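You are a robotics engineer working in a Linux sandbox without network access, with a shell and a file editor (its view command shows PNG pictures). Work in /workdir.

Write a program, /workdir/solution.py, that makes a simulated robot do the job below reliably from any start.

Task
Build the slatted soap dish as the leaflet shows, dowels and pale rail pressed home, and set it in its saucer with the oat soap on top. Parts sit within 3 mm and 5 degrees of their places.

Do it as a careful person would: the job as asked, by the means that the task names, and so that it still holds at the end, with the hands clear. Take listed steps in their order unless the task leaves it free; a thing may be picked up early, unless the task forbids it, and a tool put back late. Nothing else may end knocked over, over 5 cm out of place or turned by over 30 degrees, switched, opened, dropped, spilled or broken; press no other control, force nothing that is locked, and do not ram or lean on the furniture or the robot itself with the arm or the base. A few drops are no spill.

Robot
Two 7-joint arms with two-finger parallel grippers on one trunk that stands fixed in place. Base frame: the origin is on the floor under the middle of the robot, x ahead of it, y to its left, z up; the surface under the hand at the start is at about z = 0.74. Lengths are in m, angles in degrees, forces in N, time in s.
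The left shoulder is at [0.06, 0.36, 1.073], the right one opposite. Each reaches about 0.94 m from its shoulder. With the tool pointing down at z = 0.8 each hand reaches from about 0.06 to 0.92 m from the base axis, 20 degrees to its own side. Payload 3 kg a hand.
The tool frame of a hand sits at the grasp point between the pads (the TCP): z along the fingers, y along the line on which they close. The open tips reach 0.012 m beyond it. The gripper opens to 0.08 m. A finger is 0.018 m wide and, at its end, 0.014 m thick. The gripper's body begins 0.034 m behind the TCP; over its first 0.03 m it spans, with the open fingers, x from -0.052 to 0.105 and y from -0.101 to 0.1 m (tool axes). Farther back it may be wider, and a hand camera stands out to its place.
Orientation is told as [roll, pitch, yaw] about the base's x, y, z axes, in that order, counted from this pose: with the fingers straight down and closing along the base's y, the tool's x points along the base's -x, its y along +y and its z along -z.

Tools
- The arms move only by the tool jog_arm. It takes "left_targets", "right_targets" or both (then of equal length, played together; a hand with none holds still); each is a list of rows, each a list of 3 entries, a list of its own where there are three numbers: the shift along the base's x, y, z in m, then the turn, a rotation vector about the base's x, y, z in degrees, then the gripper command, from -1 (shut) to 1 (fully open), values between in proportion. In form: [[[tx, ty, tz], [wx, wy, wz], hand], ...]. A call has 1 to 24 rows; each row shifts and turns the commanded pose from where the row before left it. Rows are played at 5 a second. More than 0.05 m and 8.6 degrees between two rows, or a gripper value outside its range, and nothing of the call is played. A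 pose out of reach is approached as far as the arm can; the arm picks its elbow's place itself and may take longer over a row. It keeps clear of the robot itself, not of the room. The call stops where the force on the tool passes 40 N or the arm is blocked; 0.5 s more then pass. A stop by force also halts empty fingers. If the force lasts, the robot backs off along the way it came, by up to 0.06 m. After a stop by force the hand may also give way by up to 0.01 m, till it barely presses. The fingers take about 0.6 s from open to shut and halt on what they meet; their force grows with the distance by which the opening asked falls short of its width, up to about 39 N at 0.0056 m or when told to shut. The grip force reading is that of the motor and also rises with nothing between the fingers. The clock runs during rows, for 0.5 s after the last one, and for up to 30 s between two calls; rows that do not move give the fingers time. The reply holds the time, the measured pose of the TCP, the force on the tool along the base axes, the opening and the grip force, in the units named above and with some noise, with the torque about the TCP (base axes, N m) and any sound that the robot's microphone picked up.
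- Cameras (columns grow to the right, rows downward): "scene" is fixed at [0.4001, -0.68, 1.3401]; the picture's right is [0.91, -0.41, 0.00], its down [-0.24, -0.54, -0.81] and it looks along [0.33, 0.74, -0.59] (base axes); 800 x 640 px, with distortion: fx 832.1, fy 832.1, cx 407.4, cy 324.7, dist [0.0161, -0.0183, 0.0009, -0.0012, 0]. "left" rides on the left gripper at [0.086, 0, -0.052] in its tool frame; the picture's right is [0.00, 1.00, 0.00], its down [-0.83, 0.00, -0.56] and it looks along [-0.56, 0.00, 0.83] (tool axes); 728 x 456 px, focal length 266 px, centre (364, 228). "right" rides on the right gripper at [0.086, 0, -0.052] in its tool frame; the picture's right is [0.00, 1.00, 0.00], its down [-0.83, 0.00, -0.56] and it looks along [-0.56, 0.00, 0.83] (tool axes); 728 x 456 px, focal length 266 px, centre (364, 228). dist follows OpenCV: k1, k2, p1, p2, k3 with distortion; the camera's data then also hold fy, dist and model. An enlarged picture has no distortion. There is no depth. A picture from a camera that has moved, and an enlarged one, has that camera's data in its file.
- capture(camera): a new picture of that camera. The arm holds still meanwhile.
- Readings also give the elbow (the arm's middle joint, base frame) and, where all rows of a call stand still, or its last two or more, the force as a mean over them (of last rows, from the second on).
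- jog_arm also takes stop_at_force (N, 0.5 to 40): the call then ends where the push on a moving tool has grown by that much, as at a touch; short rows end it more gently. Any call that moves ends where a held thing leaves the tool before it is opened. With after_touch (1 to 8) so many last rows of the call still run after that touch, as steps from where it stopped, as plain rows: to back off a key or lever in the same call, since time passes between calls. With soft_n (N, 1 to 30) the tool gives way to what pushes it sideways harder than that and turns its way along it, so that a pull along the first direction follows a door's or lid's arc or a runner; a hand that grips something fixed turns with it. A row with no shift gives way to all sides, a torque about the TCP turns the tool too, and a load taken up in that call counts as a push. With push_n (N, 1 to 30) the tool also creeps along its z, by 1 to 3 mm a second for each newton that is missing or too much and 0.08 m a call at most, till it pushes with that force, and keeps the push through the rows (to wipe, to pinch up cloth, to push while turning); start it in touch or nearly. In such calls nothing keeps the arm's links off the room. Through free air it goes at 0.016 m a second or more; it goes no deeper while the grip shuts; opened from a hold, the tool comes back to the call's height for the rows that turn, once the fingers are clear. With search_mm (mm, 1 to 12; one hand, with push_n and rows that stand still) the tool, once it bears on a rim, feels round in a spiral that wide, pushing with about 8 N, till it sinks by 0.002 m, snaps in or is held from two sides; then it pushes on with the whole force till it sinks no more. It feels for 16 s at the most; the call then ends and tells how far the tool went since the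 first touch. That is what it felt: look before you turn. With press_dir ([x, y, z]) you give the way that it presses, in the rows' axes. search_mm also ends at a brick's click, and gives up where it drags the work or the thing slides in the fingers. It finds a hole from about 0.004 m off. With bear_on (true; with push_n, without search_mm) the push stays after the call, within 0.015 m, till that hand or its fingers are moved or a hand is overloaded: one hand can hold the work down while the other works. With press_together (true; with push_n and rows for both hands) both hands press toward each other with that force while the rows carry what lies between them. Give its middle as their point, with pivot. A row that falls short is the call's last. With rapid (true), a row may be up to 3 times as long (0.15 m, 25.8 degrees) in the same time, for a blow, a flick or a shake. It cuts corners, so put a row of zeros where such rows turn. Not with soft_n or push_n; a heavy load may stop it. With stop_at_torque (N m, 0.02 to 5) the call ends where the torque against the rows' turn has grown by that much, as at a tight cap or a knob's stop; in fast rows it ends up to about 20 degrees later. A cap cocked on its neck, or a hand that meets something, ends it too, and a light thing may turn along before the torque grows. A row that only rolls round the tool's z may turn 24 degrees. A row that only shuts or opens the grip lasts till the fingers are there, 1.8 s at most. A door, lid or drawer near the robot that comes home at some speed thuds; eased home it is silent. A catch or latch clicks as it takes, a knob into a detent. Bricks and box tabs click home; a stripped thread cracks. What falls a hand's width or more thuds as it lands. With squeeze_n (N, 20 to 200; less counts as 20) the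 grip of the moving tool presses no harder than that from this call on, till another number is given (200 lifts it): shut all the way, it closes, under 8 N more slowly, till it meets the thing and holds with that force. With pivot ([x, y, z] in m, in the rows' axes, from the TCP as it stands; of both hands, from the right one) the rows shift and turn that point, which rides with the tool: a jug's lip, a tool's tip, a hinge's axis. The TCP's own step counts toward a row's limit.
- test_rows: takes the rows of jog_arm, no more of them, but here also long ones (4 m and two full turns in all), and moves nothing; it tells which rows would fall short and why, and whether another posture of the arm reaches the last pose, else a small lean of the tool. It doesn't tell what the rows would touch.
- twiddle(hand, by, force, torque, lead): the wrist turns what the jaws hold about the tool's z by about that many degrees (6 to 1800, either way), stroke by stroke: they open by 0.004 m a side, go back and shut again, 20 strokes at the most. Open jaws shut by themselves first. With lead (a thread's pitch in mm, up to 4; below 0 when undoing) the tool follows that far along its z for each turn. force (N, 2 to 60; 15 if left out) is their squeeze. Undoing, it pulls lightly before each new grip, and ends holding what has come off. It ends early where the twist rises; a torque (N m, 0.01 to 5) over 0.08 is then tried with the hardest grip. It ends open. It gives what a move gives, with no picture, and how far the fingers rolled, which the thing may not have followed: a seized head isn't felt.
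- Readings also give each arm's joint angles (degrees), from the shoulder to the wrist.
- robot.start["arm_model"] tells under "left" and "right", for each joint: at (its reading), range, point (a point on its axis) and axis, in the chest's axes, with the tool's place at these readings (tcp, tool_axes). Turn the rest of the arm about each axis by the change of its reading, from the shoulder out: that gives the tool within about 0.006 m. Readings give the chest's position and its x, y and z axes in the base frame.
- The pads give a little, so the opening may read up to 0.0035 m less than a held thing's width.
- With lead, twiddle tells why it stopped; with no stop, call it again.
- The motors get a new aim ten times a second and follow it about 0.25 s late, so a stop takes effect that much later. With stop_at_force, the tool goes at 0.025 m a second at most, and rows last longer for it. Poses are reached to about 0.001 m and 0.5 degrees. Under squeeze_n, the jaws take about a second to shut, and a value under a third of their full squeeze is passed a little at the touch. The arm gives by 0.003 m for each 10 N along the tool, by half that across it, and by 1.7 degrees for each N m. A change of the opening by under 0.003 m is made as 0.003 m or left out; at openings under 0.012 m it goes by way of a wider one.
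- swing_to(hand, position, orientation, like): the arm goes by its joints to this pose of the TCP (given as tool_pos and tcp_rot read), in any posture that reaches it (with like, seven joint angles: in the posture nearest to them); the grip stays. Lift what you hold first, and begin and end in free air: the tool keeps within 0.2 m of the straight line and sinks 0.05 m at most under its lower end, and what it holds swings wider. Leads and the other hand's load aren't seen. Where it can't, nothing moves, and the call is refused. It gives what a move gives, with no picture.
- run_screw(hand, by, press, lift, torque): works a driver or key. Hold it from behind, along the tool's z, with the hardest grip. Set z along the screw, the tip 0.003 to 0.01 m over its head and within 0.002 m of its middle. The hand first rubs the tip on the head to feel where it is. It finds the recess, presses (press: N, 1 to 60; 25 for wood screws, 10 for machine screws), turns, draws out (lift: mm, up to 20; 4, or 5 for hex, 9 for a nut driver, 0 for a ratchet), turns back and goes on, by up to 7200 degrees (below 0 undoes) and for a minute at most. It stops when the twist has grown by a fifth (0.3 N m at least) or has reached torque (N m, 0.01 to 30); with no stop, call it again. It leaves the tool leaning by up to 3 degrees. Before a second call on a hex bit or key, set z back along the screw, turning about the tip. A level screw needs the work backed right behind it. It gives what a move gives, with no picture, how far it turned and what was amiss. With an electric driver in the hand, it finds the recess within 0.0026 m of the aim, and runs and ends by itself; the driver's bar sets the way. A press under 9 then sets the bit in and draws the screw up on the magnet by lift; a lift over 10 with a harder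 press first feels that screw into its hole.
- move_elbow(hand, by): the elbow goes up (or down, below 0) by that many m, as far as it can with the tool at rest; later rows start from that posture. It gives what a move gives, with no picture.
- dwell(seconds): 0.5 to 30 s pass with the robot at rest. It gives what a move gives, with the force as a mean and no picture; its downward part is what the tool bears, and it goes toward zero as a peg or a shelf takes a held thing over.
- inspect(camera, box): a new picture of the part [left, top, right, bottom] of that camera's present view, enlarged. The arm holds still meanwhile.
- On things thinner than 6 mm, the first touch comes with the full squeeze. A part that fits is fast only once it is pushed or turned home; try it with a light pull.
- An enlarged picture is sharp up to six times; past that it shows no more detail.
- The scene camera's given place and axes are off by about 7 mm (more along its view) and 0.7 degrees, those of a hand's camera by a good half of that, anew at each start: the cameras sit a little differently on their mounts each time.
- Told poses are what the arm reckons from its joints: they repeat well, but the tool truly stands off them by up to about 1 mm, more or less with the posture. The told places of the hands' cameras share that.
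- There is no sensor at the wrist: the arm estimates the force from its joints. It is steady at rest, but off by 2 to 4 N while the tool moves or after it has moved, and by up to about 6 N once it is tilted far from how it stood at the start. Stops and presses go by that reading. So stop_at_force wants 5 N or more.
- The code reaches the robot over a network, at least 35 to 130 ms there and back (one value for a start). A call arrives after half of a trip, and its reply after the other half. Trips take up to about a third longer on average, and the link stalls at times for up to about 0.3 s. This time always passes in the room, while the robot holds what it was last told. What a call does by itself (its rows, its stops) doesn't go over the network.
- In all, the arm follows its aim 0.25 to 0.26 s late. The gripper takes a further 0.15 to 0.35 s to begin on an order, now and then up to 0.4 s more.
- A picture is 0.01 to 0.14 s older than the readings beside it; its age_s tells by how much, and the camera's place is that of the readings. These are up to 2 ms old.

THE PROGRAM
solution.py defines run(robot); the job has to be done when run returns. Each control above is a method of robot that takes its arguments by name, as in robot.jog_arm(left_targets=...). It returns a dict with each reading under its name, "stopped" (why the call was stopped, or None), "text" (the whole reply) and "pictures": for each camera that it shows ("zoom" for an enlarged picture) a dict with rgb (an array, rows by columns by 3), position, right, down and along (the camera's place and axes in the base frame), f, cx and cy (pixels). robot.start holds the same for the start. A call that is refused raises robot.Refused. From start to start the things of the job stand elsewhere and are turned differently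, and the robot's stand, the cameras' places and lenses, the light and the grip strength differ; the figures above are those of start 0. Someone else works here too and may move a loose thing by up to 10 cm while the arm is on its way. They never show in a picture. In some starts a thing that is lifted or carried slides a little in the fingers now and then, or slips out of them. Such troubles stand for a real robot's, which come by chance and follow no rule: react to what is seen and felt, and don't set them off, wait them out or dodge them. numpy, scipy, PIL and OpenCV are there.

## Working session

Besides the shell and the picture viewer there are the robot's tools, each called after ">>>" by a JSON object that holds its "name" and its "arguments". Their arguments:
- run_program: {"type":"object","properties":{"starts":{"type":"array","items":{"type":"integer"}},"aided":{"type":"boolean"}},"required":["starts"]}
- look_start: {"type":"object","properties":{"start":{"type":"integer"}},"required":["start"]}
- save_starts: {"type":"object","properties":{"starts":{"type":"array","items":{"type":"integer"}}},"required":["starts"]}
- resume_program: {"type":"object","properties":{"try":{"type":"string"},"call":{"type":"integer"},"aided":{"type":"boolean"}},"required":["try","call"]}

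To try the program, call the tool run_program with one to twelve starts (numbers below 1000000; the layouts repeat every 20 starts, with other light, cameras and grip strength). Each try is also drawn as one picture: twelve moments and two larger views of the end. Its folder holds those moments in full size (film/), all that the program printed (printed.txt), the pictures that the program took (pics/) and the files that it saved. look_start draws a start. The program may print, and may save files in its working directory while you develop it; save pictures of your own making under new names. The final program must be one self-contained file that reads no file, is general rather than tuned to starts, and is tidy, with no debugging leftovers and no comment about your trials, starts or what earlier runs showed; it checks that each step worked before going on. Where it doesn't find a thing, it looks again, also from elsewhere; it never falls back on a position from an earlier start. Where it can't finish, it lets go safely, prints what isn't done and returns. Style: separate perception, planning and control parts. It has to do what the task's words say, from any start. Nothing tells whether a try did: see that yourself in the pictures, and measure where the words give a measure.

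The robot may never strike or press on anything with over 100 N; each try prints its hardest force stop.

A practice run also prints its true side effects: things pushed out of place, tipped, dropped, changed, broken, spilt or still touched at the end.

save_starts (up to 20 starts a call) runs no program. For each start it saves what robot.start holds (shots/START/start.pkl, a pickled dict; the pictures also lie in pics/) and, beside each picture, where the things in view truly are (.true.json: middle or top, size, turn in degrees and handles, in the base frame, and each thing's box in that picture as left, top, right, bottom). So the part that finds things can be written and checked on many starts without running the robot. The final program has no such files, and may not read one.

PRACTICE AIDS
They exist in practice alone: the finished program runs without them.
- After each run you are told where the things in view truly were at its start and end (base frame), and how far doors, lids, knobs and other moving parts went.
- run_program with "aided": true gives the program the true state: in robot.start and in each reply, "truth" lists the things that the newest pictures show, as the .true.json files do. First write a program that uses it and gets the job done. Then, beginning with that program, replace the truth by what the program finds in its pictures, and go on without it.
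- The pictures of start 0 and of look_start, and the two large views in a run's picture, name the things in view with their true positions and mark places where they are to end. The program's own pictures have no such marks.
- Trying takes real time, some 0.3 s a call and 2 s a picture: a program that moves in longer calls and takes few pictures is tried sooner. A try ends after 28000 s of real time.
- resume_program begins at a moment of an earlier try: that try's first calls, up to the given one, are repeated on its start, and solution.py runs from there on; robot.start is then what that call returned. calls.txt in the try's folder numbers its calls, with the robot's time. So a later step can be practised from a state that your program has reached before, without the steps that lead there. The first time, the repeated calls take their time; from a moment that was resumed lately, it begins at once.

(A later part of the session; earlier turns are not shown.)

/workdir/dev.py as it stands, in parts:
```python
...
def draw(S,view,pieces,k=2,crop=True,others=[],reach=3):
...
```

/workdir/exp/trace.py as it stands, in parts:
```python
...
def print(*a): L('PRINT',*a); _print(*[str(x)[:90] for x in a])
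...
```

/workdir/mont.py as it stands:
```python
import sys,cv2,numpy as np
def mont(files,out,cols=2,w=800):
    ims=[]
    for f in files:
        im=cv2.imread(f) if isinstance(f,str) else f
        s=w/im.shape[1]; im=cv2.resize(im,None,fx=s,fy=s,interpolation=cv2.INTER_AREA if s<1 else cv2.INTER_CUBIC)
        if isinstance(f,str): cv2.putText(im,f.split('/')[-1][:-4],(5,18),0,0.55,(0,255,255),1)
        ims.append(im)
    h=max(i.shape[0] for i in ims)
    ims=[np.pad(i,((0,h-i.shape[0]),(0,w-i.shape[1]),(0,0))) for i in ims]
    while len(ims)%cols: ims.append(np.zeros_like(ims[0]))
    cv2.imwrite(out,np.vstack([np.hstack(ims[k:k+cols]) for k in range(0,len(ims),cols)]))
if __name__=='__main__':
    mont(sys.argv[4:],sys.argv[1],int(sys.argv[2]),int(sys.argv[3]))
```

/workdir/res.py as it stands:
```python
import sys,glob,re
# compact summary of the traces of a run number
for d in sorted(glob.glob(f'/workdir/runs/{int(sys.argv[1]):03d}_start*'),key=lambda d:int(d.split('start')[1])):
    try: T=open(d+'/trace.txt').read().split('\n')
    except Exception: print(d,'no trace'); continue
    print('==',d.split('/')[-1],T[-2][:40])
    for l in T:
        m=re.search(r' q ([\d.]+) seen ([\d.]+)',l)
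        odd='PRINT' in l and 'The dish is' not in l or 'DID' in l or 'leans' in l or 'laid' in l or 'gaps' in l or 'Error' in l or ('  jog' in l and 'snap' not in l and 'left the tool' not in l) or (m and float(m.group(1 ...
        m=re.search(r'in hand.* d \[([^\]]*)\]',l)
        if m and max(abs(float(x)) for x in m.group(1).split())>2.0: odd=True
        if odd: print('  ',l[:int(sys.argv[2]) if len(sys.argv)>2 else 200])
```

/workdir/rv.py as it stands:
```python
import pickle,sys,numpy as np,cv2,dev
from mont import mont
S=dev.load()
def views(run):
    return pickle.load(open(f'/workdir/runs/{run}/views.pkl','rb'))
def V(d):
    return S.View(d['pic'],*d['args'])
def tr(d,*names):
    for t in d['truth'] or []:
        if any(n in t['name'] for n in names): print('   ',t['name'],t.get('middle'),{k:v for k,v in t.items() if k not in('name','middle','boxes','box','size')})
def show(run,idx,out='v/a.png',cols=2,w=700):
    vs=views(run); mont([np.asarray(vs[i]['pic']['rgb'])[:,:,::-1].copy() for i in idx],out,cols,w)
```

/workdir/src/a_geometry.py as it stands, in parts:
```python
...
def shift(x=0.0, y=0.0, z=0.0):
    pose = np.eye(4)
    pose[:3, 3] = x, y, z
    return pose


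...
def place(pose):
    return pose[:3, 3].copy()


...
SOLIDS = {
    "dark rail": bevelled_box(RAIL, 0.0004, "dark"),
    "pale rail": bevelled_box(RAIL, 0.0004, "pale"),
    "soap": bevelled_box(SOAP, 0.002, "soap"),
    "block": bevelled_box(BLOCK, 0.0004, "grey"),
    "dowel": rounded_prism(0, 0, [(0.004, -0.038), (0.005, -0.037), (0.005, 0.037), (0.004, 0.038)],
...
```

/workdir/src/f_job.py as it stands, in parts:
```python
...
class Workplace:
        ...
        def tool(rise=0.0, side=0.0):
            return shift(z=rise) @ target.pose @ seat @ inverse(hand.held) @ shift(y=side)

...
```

```bash
cd /workdir; grep -v "search \(block\|saucer\|soap\)" runs/021_start12/trace.txt | sed -n '/leans/,$p' | cut -c1-420 | head -36; echo; grep -v "search \(block\|saucer\|soap\|pale\)" runs/021_start9/trace.txt | sed -n '/PRINT fit dowel 3/,/PRINT fit dowel 6/p' | cut -c1-330 | head -44
```

```text
[218 307s]   leans [ 0.2  0.2 -0.   0.5  0.4 -0.3] [ 0.  -0.2  0.  -0.   0.3  0.1] [1. 1. 1. 1. 1. 1.]
[220 313s]   elbow right [ -3. -38. -19. 151. -13.  66. -12.] -> [-17. -37.  -6. 152.  -4.  65. -20.] [0.0001 0.0004 0.    ] 1.7
[224 321s]   locate pale rail v 35 [ 0.5599 -0.2058  0.7475] 78.3 d [0.6 0.6 0. ] q 0.99 seen 1.0
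[227 326s]   take right pale rail [ 0.5601 -0.2054  0.7552] yaw 78 op 0.0246 34.2
[230 332s]   in hand pale rail v 36 [-0.8  0.3  7.8] d [-1.2  0.1  0.1  0.  -0.3  0.1] q 1.0 seen 0.71
[230 332s]   locate dark rail v 36 [0.5203 0.1578 0.7475] 8.4 d [ 1.1 -0.1 -0.2] q 0.87 seen 2.23
[232 334s]   in hand pale rail v 37 [-0.7  0.1  7.8] d [ 0.1 -0.2 -0.   0.  -0.   0. ] q 1.0 seen 0.71
[232 334s]   locate dark rail v 37 [0.5204 0.158  0.7475] 8.3 d [ 0.2  0.1 -0.1] q 0.87 seen 2.29
[246 350s]   jog right [0.5212 0.1583 0.8321] op 0.0246 F [-2.3, -2.9, 13.3]  ['heard: snap']
[246 350s]   press 9.5:1(0.4,0.2) 8.3:1(0.3,0.3) 5.8:1(0.3,0.2) 5.0:3(0.4,-0.2) 4.9:7(0.5,0.1) 4.7:10(0.6,0.3) 4.6:12(0.6,0.3) 3.8:13(0.0,0.2)S
[248 353s] PRINT fit the pale rail: the pale rail does not go onto the dowels
[248 353s]   elbow right [  24.   45.   30.   92.  -27.   51. -125.] -> [  30.   42.   22.   92.  -20.   49. -128.] [ 0.     -0.0005  0.0005] 1.0
[254 368s]   elbow left [ 25.   3.  26. 117.  -2.  61.  51.] -> [ 25.   3.  26. 117.  -2.  61.  51.] [0.     0.     0.0001] 0.9
[261 380s]   search dark rail None
[261 380s] PRINT true the dowels: the dark rail is not to be seen
[268 399s]   elbow left [ 42.  -5. -25. 129.  -3.  56. -72.] -> [ 42.  -5. -25. 129.  -3.  56. -72.] [0. 0. 0.] 1.0
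[271 404s]   search dark rail None
[271 404s] PRINT true the dowels: the dark rail is not to be seen
[271 404s]   elbow left [  46.   11.  -21.  110.    5.   60. -148.] -> [  46.   11.  -21.  110.    5.   60. -148.] [0. 0. 0.] 4.2
[277 419s]   elbow left [ 40. -39. -25. 154. -17.  64.  28.] -> [ 34. -37. -19. 154. -13.  63.  24.] [ 0.0003 -0.0001 -0.0001] 1.0
[280 425s]   elbow left [ 56.  -9. -44. 131.  -7.  56. -74.] -> [ 56.  -9. -44. 131.  -7.  56. -74.] [ 0.     -0.0001  0.0001] 1.0
[283 430s]   search dark rail None
[283 430s] PRINT true the dowels: the dark rail is not to be seen
[283 430s]   elbow left [  58.    9.  -38.  114.    6.   59. -153.] -> [  58.    9.  -38.  114.    6.   59. -153.] [0. 0. 0.] 4.4
[287 443s]   elbow left [ 73.   3. -23. 117.   1.  60.  49.] -> [ 73.   3. -23. 117.   1.  60.  49.] [0. 0. 0.] 1.0
[290 447s]   elbow left [ 61. -32. -31. 148. -18.  62.  43.] -> [ 54. -31. -25. 148. -14.  61.  40.] [0.0003 0.0002 0.    ] 1.2
[293 453s]   elbow left [ 71.  -3. -49. 126.  -3.  56. -67.] -> [ 71.  -3. -49. 126.  -3.  56. -67.] [0.     0.     0.0001] 1.0
[296 457s]   search dark rail None
[296 457s] PRINT true the dowels: the dark rail is not to be seen
[296 457s]   elbow left [  64.   18.  -38.  104.   12.   63. -148.] -> [  40.   15.  -11.  104.    3.   62. -142.] [-0.0004 -0.0007 -0.0003] 5.5
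[302 474s]   elbow left [ 43. -34. -20. 151. -13.  62.  32.] -> [ 30. -32.  -8. 152.  -5.  61.  25.] [0.0002 0.     0.0003] 1.2
[305 480s]   elbow left [ 41.  -5. -25. 129.  -3.  56. -72.] -> [ 41.  -5. -25. 129.  -3.  56. -72.] [0. 0. 0.] 1.0
[308 484s]   search dark rail None
[308 484s] PRINT true the dowels: the dark rail is not to be seen
[308 484s]   elbow left [  46.   11.  -21.  109.    5.   60. -148.] -> [  46.   11.  -21.  109.    5.   60. -148.] [0. 0. 0.] 4.3
[313 503s]   jog right [ 0.5227 -0.0776  0.8291] op 0.0246 F [-0.9, -0.9, 1.4] stopped in row 3 (right hand): the force on the tool passed its limit at 52 N (the readings are from after the stop); the commanded pose is now the measured one ['stops so far: 1, the hardest at 52 N', 'stopped in row 3 (right hand): the force on the tool passed its limit at 52 N (the readings are from after the stop); the commanded pose i

[129 227s] PRINT fit dowel 3: the dowel slipped out of the left hand
[132 233s]   elbow left [ 26.  -4.  21. 124.   2.  59.  45.] -> [ 26.  -4.  21. 124.   2.  59.  45.] [-0.0001 -0.0001  0.    ] 1.0
[139 245s]   search dark rail (array([0.4012, 0.1532, 0.7475]), -82)
[139 245s]   DID look_again []
[142 257s]   locate dowel v 30 [0.5305 0.2464 0.783 ] -45.0 d [-0.1 -0.8  0. ] q 0.98 seen 0.42
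[145 261s]   take left dowel [0.5302 0.2461 0.8068] yaw -45 op 0.0101 30.2
[148 266s]   in hand dowel v 31 [ 0.2  1.1 23.6] d [ 0.2  0.6 -0.2  0.1  0.4 -0. ] q 1.0 seen 0.85
[148 266s]   locate dark rail v 31 [0.4007 0.152  0.7475] -82.0 d [-0.5 -1.2  0. ] q 0.93 seen 0.97
[150 268s]   in hand dowel v 32 [ 1.7  0.8 23.9] d [ 1.5 -0.3  0.4  0.   4.9 -0. ] q 0.89 seen 0.84
[150 268s]   locate dark rail v 32 [0.4005 0.1517 0.7475] -82.0 d [-0.2 -0.3  0. ] q 0.86 seen 0.76
[156 275s]   press 10.3:1(0.0,0.0) 8.6:5(0.1,0.3) 8.6:7(0.1,0.4) 8.6:12(0.3,0.1)
[161 280s]   in hand dowel v 33 [-0.4  0.4 23.9] d [-2.1 -0.3  0.4  0.1 -4.4 -0. ] q 1.0 seen 0.83
[161 280s]   locate dark rail v 33 [0.4009 0.1513 0.7475] -82.1 d [ 0.4 -0.4 -0.1] q 0.99 seen 0.85
[163 282s]   in hand dowel v 34 [-0.1  1.  23.9] d [ 0.3  0.5  0.  -0.   0.1  0. ] q 1.0 seen 0.84
[163 282s]   locate dark rail v 34 [0.4011 0.152  0.7475] -82.0 d [0.2 0.7 0. ] q 0.95 seen 0.88
[165 284s]   in hand dowel v 35 [-0.5  0.6 23.9] d [-0.3 -0.3 -0.  -0.  -0.1 -0. ] q 0.84 seen 0.83
[165 284s]   locate dark rail v 35 [0.4008 0.1511 0.7475] -82.2 d [-0.3 -0.9 -0.2] q 0.87 seen 0.76
[180 300s]   jog left [0.4013 0.1414 0.8081] op 0.0101 F [-0.5, 1.9, 17.9]  ['heard: snap']
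[182 302s]   press 9.5:0(-0.3,-0.1) 8.5:2(-0.3,-0.1) 7.2:4(-0.2,-0.2) 6.1:7(-0.3,-0.3) 5.7:10(-0.4,-0.3) 5.1:14(-0.0,-0.5) 4.5:17(-0.2,-0.3) 2.3:18(-0.0,-0.5) 0.2:18(-0.0,-0.7)S -0.3:22(0.1,-0.9) -0.3:24(0.1,-1.0)
[187 310s]   locate dowel v 36 [0.5673 0.2032 0.783 ] -75.0 d [-0.3 -1.  -0. ] q 0.98 seen 0.69
[190 314s]   take left dowel [0.5676 0.2032 0.8064] yaw -75 op 0.0101 29.8
[193 318s]   in hand dowel v 37 [ 1.1  0.7 23.1] d [ 1.2  1.  -0.3 -0.   3.1  0. ] q 0.82 seen 0.82
[193 318s]   locate dark rail v 37 [0.4001 0.1518 0.7475] -82.7 d [-0.8  0.7 -0.5] q 0.88 seen 1.07
[195 320s]   in hand dowel v 38 [-1.2  0.7 23.7] d [-2.3  0.1  0.6 -0.  -1.4  0. ] q 0.95 seen 0.83
[195 320s]   locate dark rail v 38 [0.4001 0.1513 0.7475] -82.7 d [-0.  -0.5  0. ] q 0.75 seen 1.03
[195 320s]   locate dark rail v 38 [0.4001 0.1513 0.7475] -82.7 d [ 0.  -0.5  0. ] q 0.76 seen 1.03
[197 322s]   in hand dowel v 39 [-1.2  1.  23.9] d [-0.1  0.2  0.2 -0.  -0.3  0. ] q 0.92 seen 0.84
[197 322s]   locate dark rail v 39 [0.4002 0.1517 0.7475] -82.6 d [0.2 0.4 0.1] q 0.95 seen 0.97
[199 325s]   in hand dowel v 40 [-1.4  0.9 23.8] d [-0.2 -0.  -0.  -0.  -0.1  0. ] q 0.97 seen 0.84
[199 325s]   locate dark rail v 40 [0.4002 0.1516 0.7475] -82.6 d [-0.  -0.1 -0. ] q 0.71 seen 1.01
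[199 325s]   locate dark rail v 40 [0.4002 0.1516 0.7475] -82.6 d [-0.  -0.1 -0. ] q 0.7 seen 1.02
[210 336s]   press 10.5:1(0.2,-0.1) 8.2:1(0.0,-0.1) 8.0:7(0.2,-0.2) 8.0:11(0.1,-0.1) 8.0:14(0.1,-0.2)
[215 342s]   in hand dowel v 41 [-0.5  0.4 24. ] d [ 0.9 -0.6  1.2  0.3  3.3 -0.1] q 0.82 seen 0.82
[215 342s]   locate dark rail v 41 [0.4006 0.1535 0.7475] -82.9 d [ 0.4  1.9 -0.2] q 0.96 seen 1.01
[217 344s]   in hand dowel v 42 [-2.7  0.7 24.1] d [-2.1  0.4  0.1  0.  -4.7 -0. ] q 0.95 seen 0.81
[217 344s]   locate dark rail v 42 [0.4007 0.1532 0.7475] -82.8 d [ 0.1 -0.3  0. ] q 0.74 seen 1.03
[217 344s]   locate dark rail v 42 [0.4007 0.1532 0.7475] -82.8 d [ 0.1 -0.3  0. ] q 0.74 seen 1.03
[219 347s]   in hand dowel v 43 [-2.8  0.7 24.2] d [-0.1 -0.1  0.1 -0.  -0.1 -0. ] q 0.89 seen 0.81
[219 347s]   locate dark rail v 43 [0.4006 0.1531 0.7475] -82.9 d [-0.2 -0.  -0. ] q 0.91 seen 1.01
[221 349s]   in hand dowel v 44 [-2.9  0.9 24. ] d [-0.2  0.3 -0.2 -0.1  0.2 -0. ] q 0.96 seen 0.82
[221 349s]   locate dark rail v 44 [0.4007 0.153  0.7475] -82.9 d [ 0.2 -0.1  0. ] q 0.71 seen 1.05
[221 349s]   locate dark rail v 44 [0.4007 0.153  0.7475] -82.9 d [ 0.1 -0.1  0. ] q 0.75 seen 1.04
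[228 357s]   press 10.2:1(0.3,-0.2) 8.2:1(0.7,-0.3) 7.9:7(0.0,0.2) 7.9:10(0.1,0.3) 7.9:10(0.1,0.3) 7.9:13(0.3,0.3)
[233 363s]   in hand dowel v 45 [-3.8  0.8 24.1] d [-0.8 -0.1  1.2  0.1 -2.   0. ] q 0.84 seen 0.82
```

```bash
cd /workdir && cat > t.py <<'E'
from rv import *
vs=views('021_start9'); ims=[]
for i,h in ((31,(0.2,1.1,23.6)),(32,(0.2,1.1,23.6)),(37,(0,0.7,23.6)),(41,(0,.7,24))):
    d=vs[i]; v=V(d)
    held=S.shift(*np.array(h)/1000)@S.FINGERS_DOWN
    ims.append(dev.draw(S,v,[(S.SOLIDS['dowel'],v.tool@held)],k=2,crop=False))
    print(i,S.place(v.tool),[ (t['centre'],t['tilt']) for t in d['truth'] if t['name']=='slat dowel' and t['centre'][2]>0.79])
mont(ims,'v/a.png',2,750)
E
python3 t.py; grep -v "search \(block\|saucer\|soap\|pale\)" runs/021_start9/trace.txt | sed -n '/^\[233/,/PRINT fit dowel 4/p' | cut -c1-260 | head -12
```

```text
31 [0.4217 0.1458 0.8468] [([0.422, 0.147, 0.823], 0)]
32 [0.4211 0.1447 0.8218] [([0.421, 0.146, 0.798], 0)]
37 [0.4193 0.1637 0.8464] [([0.419, 0.164, 0.823], 0)]
41 [0.4181 0.166  0.8455] [([0.418, 0.165, 0.822], 3)]
[233 363s]   in hand dowel v 45 [-3.8  0.8 24.1] d [-0.8 -0.1  1.2  0.1 -2.   0. ] q 0.84 seen 0.82
[233 363s]   locate dark rail v 45 [0.4024 0.1555 0.7475] -84.2 d [ 1.7  2.5 -1.4] q 0.99 seen 1.0
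[235 365s]   in hand dowel v 46 [-3.9  0.7 24. ] d [-0.2 -0.1 -0.  -0.  -0.  -0. ] q 0.96 seen 0.81
[235 365s]   locate dark rail v 46 [0.4023 0.1552 0.7475] -84.1 d [-0.1 -0.3  0.1] q 0.77 seen 1.04
[235 365s]   locate dark rail v 46 [0.4023 0.1552 0.7475] -84.1 d [-0.1 -0.3  0.1] q 0.76 seen 1.04
[245 376s]   jog left [0.4007 0.1678 0.8126] op 0.0097 F [-0.1, 0.5, 1.8] stopped in row 2 (left hand): the force on the tool passed its limit at 41 N (the readings are from after the stop); the commanded pose is now the measured one ['stops so far: 1, the har
[246 377s]   jog left [0.4007 0.1677 0.8126] op 0.0097 F [-0.4, 0.7, 1.2]  ['stops so far: 1, the hardest at 41 N']
[246 377s]   press 9.8:3(0.3,0.3) 8.2:2(0.1,0.3) 7.1:5(0.2,0.1) 7.1:11(0.3,0.0) 7.1:16(0.2,0.1) 7.1:22(0.3,0.1) 7.1:27(0.6,0.0) 7.0:32(0.6,0.1) 4.4:2(0.5,0.0) 4.4:1(0.5,-0.1)
[246 377s] PRINT fit dowel 4: the left hand stopped short: stopped in row 2 (left hand): the force on the tool passed its limit at 41 N (the readings are from after the stop); the commanded pose is now the measured one
```

View /workdir/v/a.png

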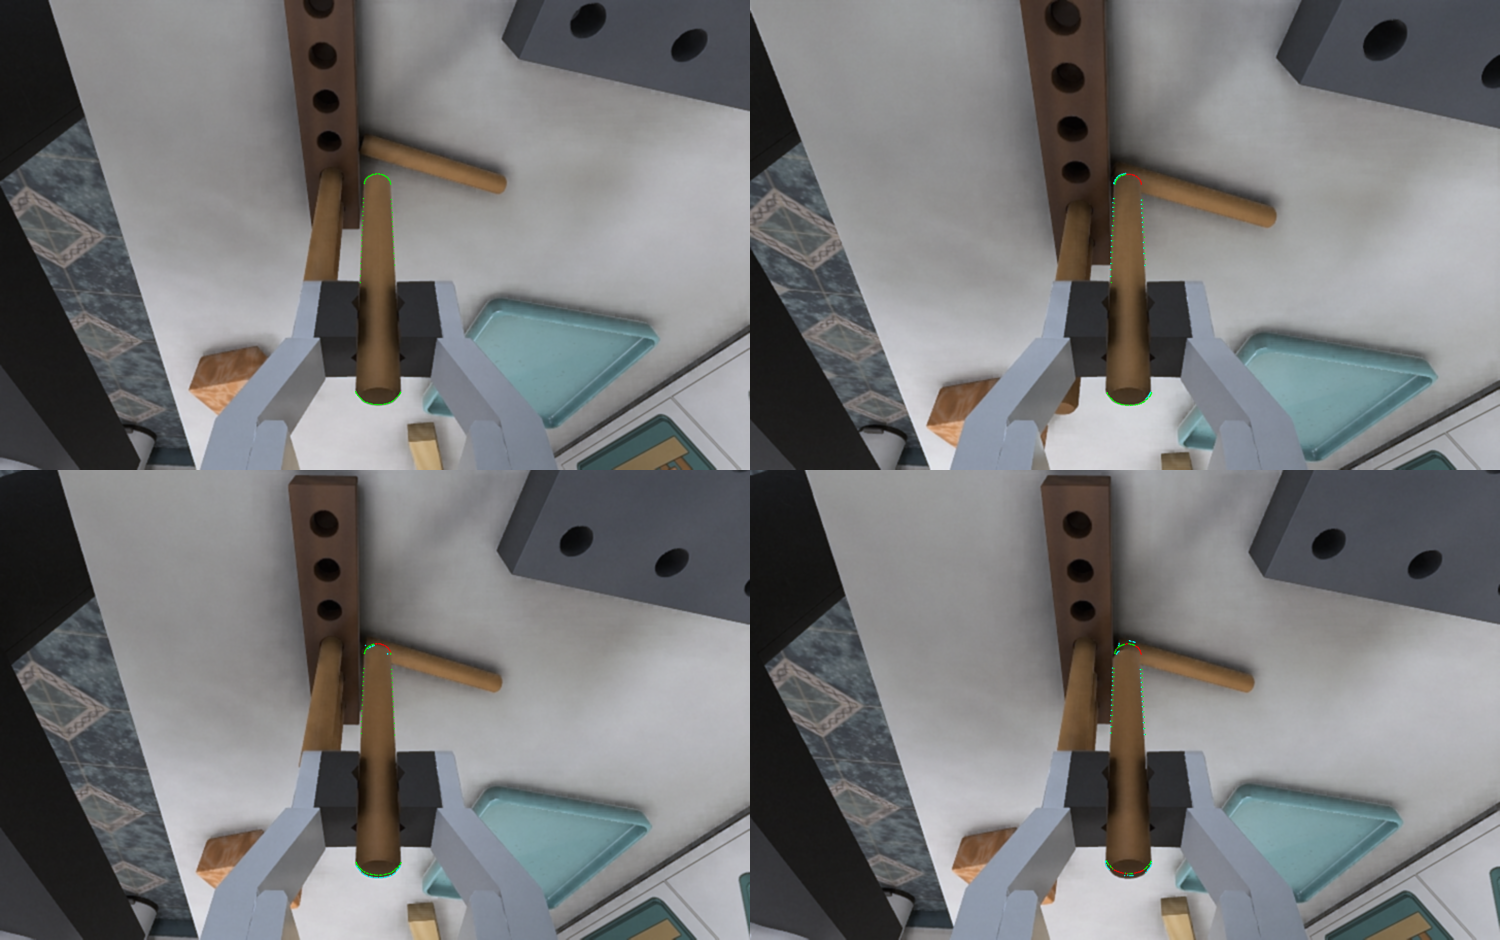

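```bash
cd /workdir && for s in 9 14 15 17 19; do echo == $s; grep -B4 "slipped out" runs/021_start$s/trace.txt | grep -v search | cut -c1-300; done; python3 res.py 21 170 | grep -v "leans\|gaps\|elbow" | awk '/^==/{p=($2!="021_start12"&&$2!="021_start9")} p' | grep -v "left the\|stopped" | cut -c1-150 | head -90
```

```text
== 9
[67 130s]   press 10.3:1(-0.4,0.1) 9.0:2(-0.5,0.0) 7.6:4(-0.1,-0.1) 6.4:8(-0.0,-0.2) 5.6:11(0.1,-0.3) 5.1:13(0.2,-0.2) 4.9:16(0.4,-0.3) 2.7:17(0.7,-0.4) 1.6:17(0.7,-0.5) 0.1:21(0.5,-0.6)S -0.0:26(0.5,-0.5) -0.0:26(0.5,-0.5) -0.0:28(0.5,-0.5)
[72 138s]   locate dowel v 17 [0.49   0.2484 0.783 ] -45.0 d [ 0.1 -1.1  0. ] q 1.0 seen 0.41
[75 142s]   take left dowel [0.4899 0.2485 0.8067] yaw -45 op 0.0101 29.6
[76 143s]   jog left [0.4894 0.2484 0.8635] op 0.0 F [0.9, -0.3, -1.7] stopped in row 4 (left hand): the held thing left the tool; the commanded pose is now the measured one ['stopped in row 4 (left hand): the held thing left the tool; the commanded pose is now the measured one']
[77 144s] PRINT fit dowel 2: the dowel slipped out of the left hand
--
[118 212s]   press 10.2:1(-0.6,-0.0) 8.0:3(-0.4,-0.0) 7.4:5(-0.2,-0.1) 6.4:8(-0.4,-0.1) 5.7:11(-0.1,-0.2) 4.9:14(0.2,-0.7) 4.3:19(0.2,-0.6) 3.4:22(0.3,-0.6) 1.0:19(0.2,-0.4)S -0.3:21(0.4,-0.9) -0.3:26(0.4,-0.8)
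[123 219s]   locate dowel v 25 [0.5276 0.2066 0.783 ] -45.0 d [ 0.3  0.6 -0. ] q 0.99 seen 0.69
[126 223s]   take left dowel [0.528  0.2067 0.8068] yaw -45 op 0.0097 29.9
[128 226s]   jog left [0.4682 0.1722 0.8656] op 0.0 F [1.6, 0.4, 0.9] stopped in row 4 (left hand): the held thing left the tool; the commanded pose is now the measured one ['stopped in row 4 (left hand): the held thing left the tool; the commanded pose is now the measured one']
[129 227s] PRINT fit dowel 3: the dowel slipped out of the left hand
== 14
[171 268s]   press 10.3:-0(-0.3,-0.3) 8.3:1(-0.2,-0.5) 7.5:4(-0.2,-0.6) 6.1:6(-0.1,-0.6) 5.7:9(0.1,-0.7) 5.0:12(0.3,-0.6) 4.5:15(0.7,-0.5) 4.2:17(0.5,-0.4) 1.2:16(0.5,-0.5) 0.1:17(0.3,-0.3)S 0.1:22(0.4,-0.4)
[176 275s]   locate dowel v 29 [0.6476 0.2543 0.783 ] -75.0 d [-0.1  0.8  0. ] q 1.0 seen 0.67
[179 280s]   take left dowel [0.6473 0.2541 0.8071] yaw -75 op 0.0099 35.3
[180 281s]   jog left [0.6474 0.2542 0.8651] op 0.0 F [0.9, -1.3, -1.9] stopped in row 4 (left hand): the held thing left the tool; the commanded pose is now the measured one ['stopped in row 4 (left hand): the held thing left the tool; the commanded pose is now the measured one']
[181 282s] PRINT fit dowel 6: the dowel slipped out of the left hand
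== 15
[95 168s]   press 9.6:0(0.3,0.2) 8.0:1(0.5,0.0) 7.3:3(0.5,0.3) 6.1:6(0.5,-0.1) 5.6:8(0.6,-0.1) 5.0:12(1.0,0.0) 4.3:15(0.9,-0.3) 3.9:17(0.7,-0.3) 1.8:17(0.6,-0.4) 0.3:17(0.2,-0.2)S -0.1:21(0.4,-0.1) -0.2:24(0.4,-0.1)
[100 175s]   locate dowel v 20 [0.6016 0.1985 0.783 ] -45.1 d [ 0.8  0.7 -0.1] q 1.0 seen 0.67
[103 180s]   take left dowel [0.6023 0.1988 0.8063] yaw -45 op 0.0098 39.8
[104 181s]   jog left [0.6016 0.1989 0.8659] op 0.0 F [-1.0, 0.9, -0.1] stopped in row 4 (left hand): the held thing left the tool; the commanded pose is now the measured one ['stopped in row 4 (left hand): the held thing left the tool; the commanded pose is now the measured one']
[105 182s] PRINT fit dowel 3: the dowel slipped out of the left hand
== 17
[328 517s]   laid [0.0014 0.159 ] [0.1959 4.9165]
[333 523s]   locate soap v 45 [ 0.659  -0.2799  0.753 ] 83.8 d [-0.9  0.3  0.6] q 1.0 seen 1.0
[336 527s]   take right soap [ 0.6586 -0.2798  0.7643] yaw 83 op 0.0498 22.3
[337 528s]   jog right [ 0.6586 -0.2802  0.8401] op 0.0428 F [-2.2, -1.0, -1.0] stopped in row 5 (right hand): the held thing left the tool; the commanded pose is now the measured one ['stopped in row 5 (right hand): the held thing left the tool; the commanded pose is now the measured one']
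[338 530s] PRINT lay the soap on the dish: the soap slipped out of the right hand
== 19
[95 169s]   press 9.7:-1(-0.3,0.7) 8.4:2(-0.1,0.6) 7.2:4(-0.1,0.4) 5.9:7(-0.1,0.5) 5.2:9(0.3,0.3) 4.4:12(0.3,0.3) 3.9:14(0.3,-0.2) 1.7:16(0.5,-0.1) 0.2:16(0.5,-0.2)S -0.0:21(0.6,-0.3) -0.0:23(0.7,-0.4)
[100 176s]   locate dowel v 20 [0.6464 0.1765 0.783 ] -45.0 d [ 0.5 -0.3  0. ] q 1.0 seen 0.69
[103 181s]   take left dowel [0.647  0.1768 0.8066] yaw -45 op 0.0099 35.6
[104 183s]   jog left [0.6467 0.177  0.8631] op 0.0 F [-0.1, -1.1, -0.9] stopped in row 4 (left hand): the held thing left the tool; the commanded pose is now the measured one ['stopped in row 4 (left hand): the held thing left the tool; the commanded pose is now the measured one']
[105 184s] PRINT fit dowel 3: the dowel slipped out of the left hand
== 021_start7 [380 579s] cpu 27.288749401
   [135 222s]   in hand dowel v 24 [ 0.3 -1.  34.5] d [ 0.4 -0.8 10.5 -0.4 -0.1  0. ] q 1.0 seen 0.73
   [162 261s]   locate dark rail v 27 [ 0.4858 -0.1684  0.7475] -33.9 d [-0.5 -1.1  0.1] q 0.49 seen 1.91
   [176 278s]   DID press_dowel [2, (0.0, 0.0)]
   [318 500s]   laid [0.002 0.087] [0.2313 4.5503]
   [350 536s]   laid [0.0016 0.5438] [0.2313 4.1234]
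   [376 570s]   laid [0.0014 0.549 ] [0.0008 0.3815]
== 021_start10 [382 552s] cpu 38.793682383000004
   [125 196s]   locate dark rail v 23 [ 0.507  -0.0178  0.7475] -144.6 d [-1.3 -0.4  0.1] q 0.06 seen 0.87
   [326 466s]   laid [0.0005 0.0785] [ 0.1896 28.4675]
   [332 473s]   locate soap v 45 [ 0.4623 -0.1994  0.753 ] -19.8 d [0. 0. 0.] q 0.0 seen 1.0
   [332 473s]   locate soap v 45 [ 0.4623 -0.1994  0.753 ] -19.8 d [0. 0. 0.] q 0.0 seen 1.0
   [332 473s] PRINT lay the soap on the dish: the soap is not where it was
   [345 492s]   DID look_again []
   [379 546s]   laid [0.0004 0.0954] [0.0001 0.5526]
== 021_start13 [342 516s] cpu 26.835310676
   [220 338s]   DID press_dowel [np.int64(0), array([0.0008, 0.0001])]
   [302 462s]   laid [0.0009 0.1519] [ 0.2027 57.0337]
   [338 508s]   laid [0.0008 0.0075] [0.0011 0.725 ]
== 021_start14 [364 571s] cpu 32.164551435999996
   [181 282s] PRINT fit dowel 6: the dowel slipped out of the left hand
   [194 306s]   DID look_again []
   [296 460s]   DID put_away []
   [326 504s]   laid [0.0007 0.1896] [ 0.23   41.4009]
   [360 562s]   laid [0.0006 0.0575] [0.0015 0.2644]
== 021_start15 [390 609s] cpu 31.919780672999998
   [105 182s] PRINT fit dowel 3: the dowel slipped out of the left hand
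   [116 203s]   DID look_again []
   [186 301s]   in hand dowel v 32 [ 0.8  0.4 44.3] d [ 0.3  0.3 20.5  0.  -0.   0. ] q 1.0 seen 0.78
   [218 339s]   DID press_dowel [1, (0.0, 0.0)]
   [270 415s]   DID press_dowel [np.int64(1), array([0.0013, 0.0001])]
   [357 561s]   laid [0.0009 0.8283] [ 0.227  43.2024]
   [369 580s]   in hand soap v 53 [ 0.1 -0.2 16.8] d [ 0.4 -0.1  4.8  0.  -0.   0. ] q 0.99 seen 0.86
   [386 599s]   laid [0.0008 0.7639] [0.0012 0.1698]
== 021_start16 [373 571s] cpu 28.351625176
   [60 128s]   DID move_aside ['dark rail']
   [251 371s]   DID press_dowel [np.int64(1), array([-0.0011,  0.    ])]
   [339 512s]   laid [0.0005 0.0496] [ 0.2826 89.1094]
   [370 565s]   laid [0.0004 0.131 ] [0.0003 0.3442]
== 021_start17 [433 687s] cpu 51.024146694
   [171 281s]   in hand dowel v 27 [-0.2 -0.6 34.4] d [ 0.3 -1.2  9.9  0.2 -0.3  0. ] q 1.0 seen 0.74
   [208 332s]   DID press_dowel [1, (0.0, 0.0)]
   [328 517s]   laid [0.0014 0.159 ] [0.1959 4.9165]
   [338 530s] PRINT lay the soap on the dish: the soap slipped out of the right hand
   [349 549s]   DID look_again []
   [380 596s]   laid [0.0003 0.1566] [0.1936 4.085 ]
   [385 602s]   locate soap v 54 [ 0.6636 -0.2787  0.753 ] 84.4 d [ 0.6 -0.1  0.2] q 0.01 seen 1.0
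   [385 602s]   locate soap v 54 [ 0.6623 -0.2912  0.753 ] 84.3 d [ -0.6 -12.5   0. ] q 0.02 seen 1.0
   [385 602s] PRINT lay the soap on the dish: the soap is not where it was
   [398 626s]   DID look_again []
   [430 680s]   laid [0.0005 0.1495] [0.0008 0.2204]
== 021_start18 [345 487s] cpu 25.754312624
   [300 425s]   laid [0.0008 0.3498] [ 0.3107 48.1198]
   [313 446s]   DID drag_clear ['soap']
   [313 446s]   DID move_aside ['soap']
   [342 481s]   laid [0.0008 0.2255] [0.0008 0.3302]
== 021_start19 [358 550s] cpu 31.287013922
   [105 184s] PRINT fit dowel 3: the dowel slipped out of the left hand
   [118 207s]   DID look_again []
   [253 393s]   in hand pale rail v 39 [ 1.1 -0.4 13.3] d [ 0.3 -0.2  4.6  0.  -0.4 -0. ] q 0.99 seen 0.84
   [328 504s]   laid [0.0015 0.8786] [ 0.1894 41.627 ]
   [354 539s]   laid [0.0014 0.8914] [0.0004 0.1856]
```

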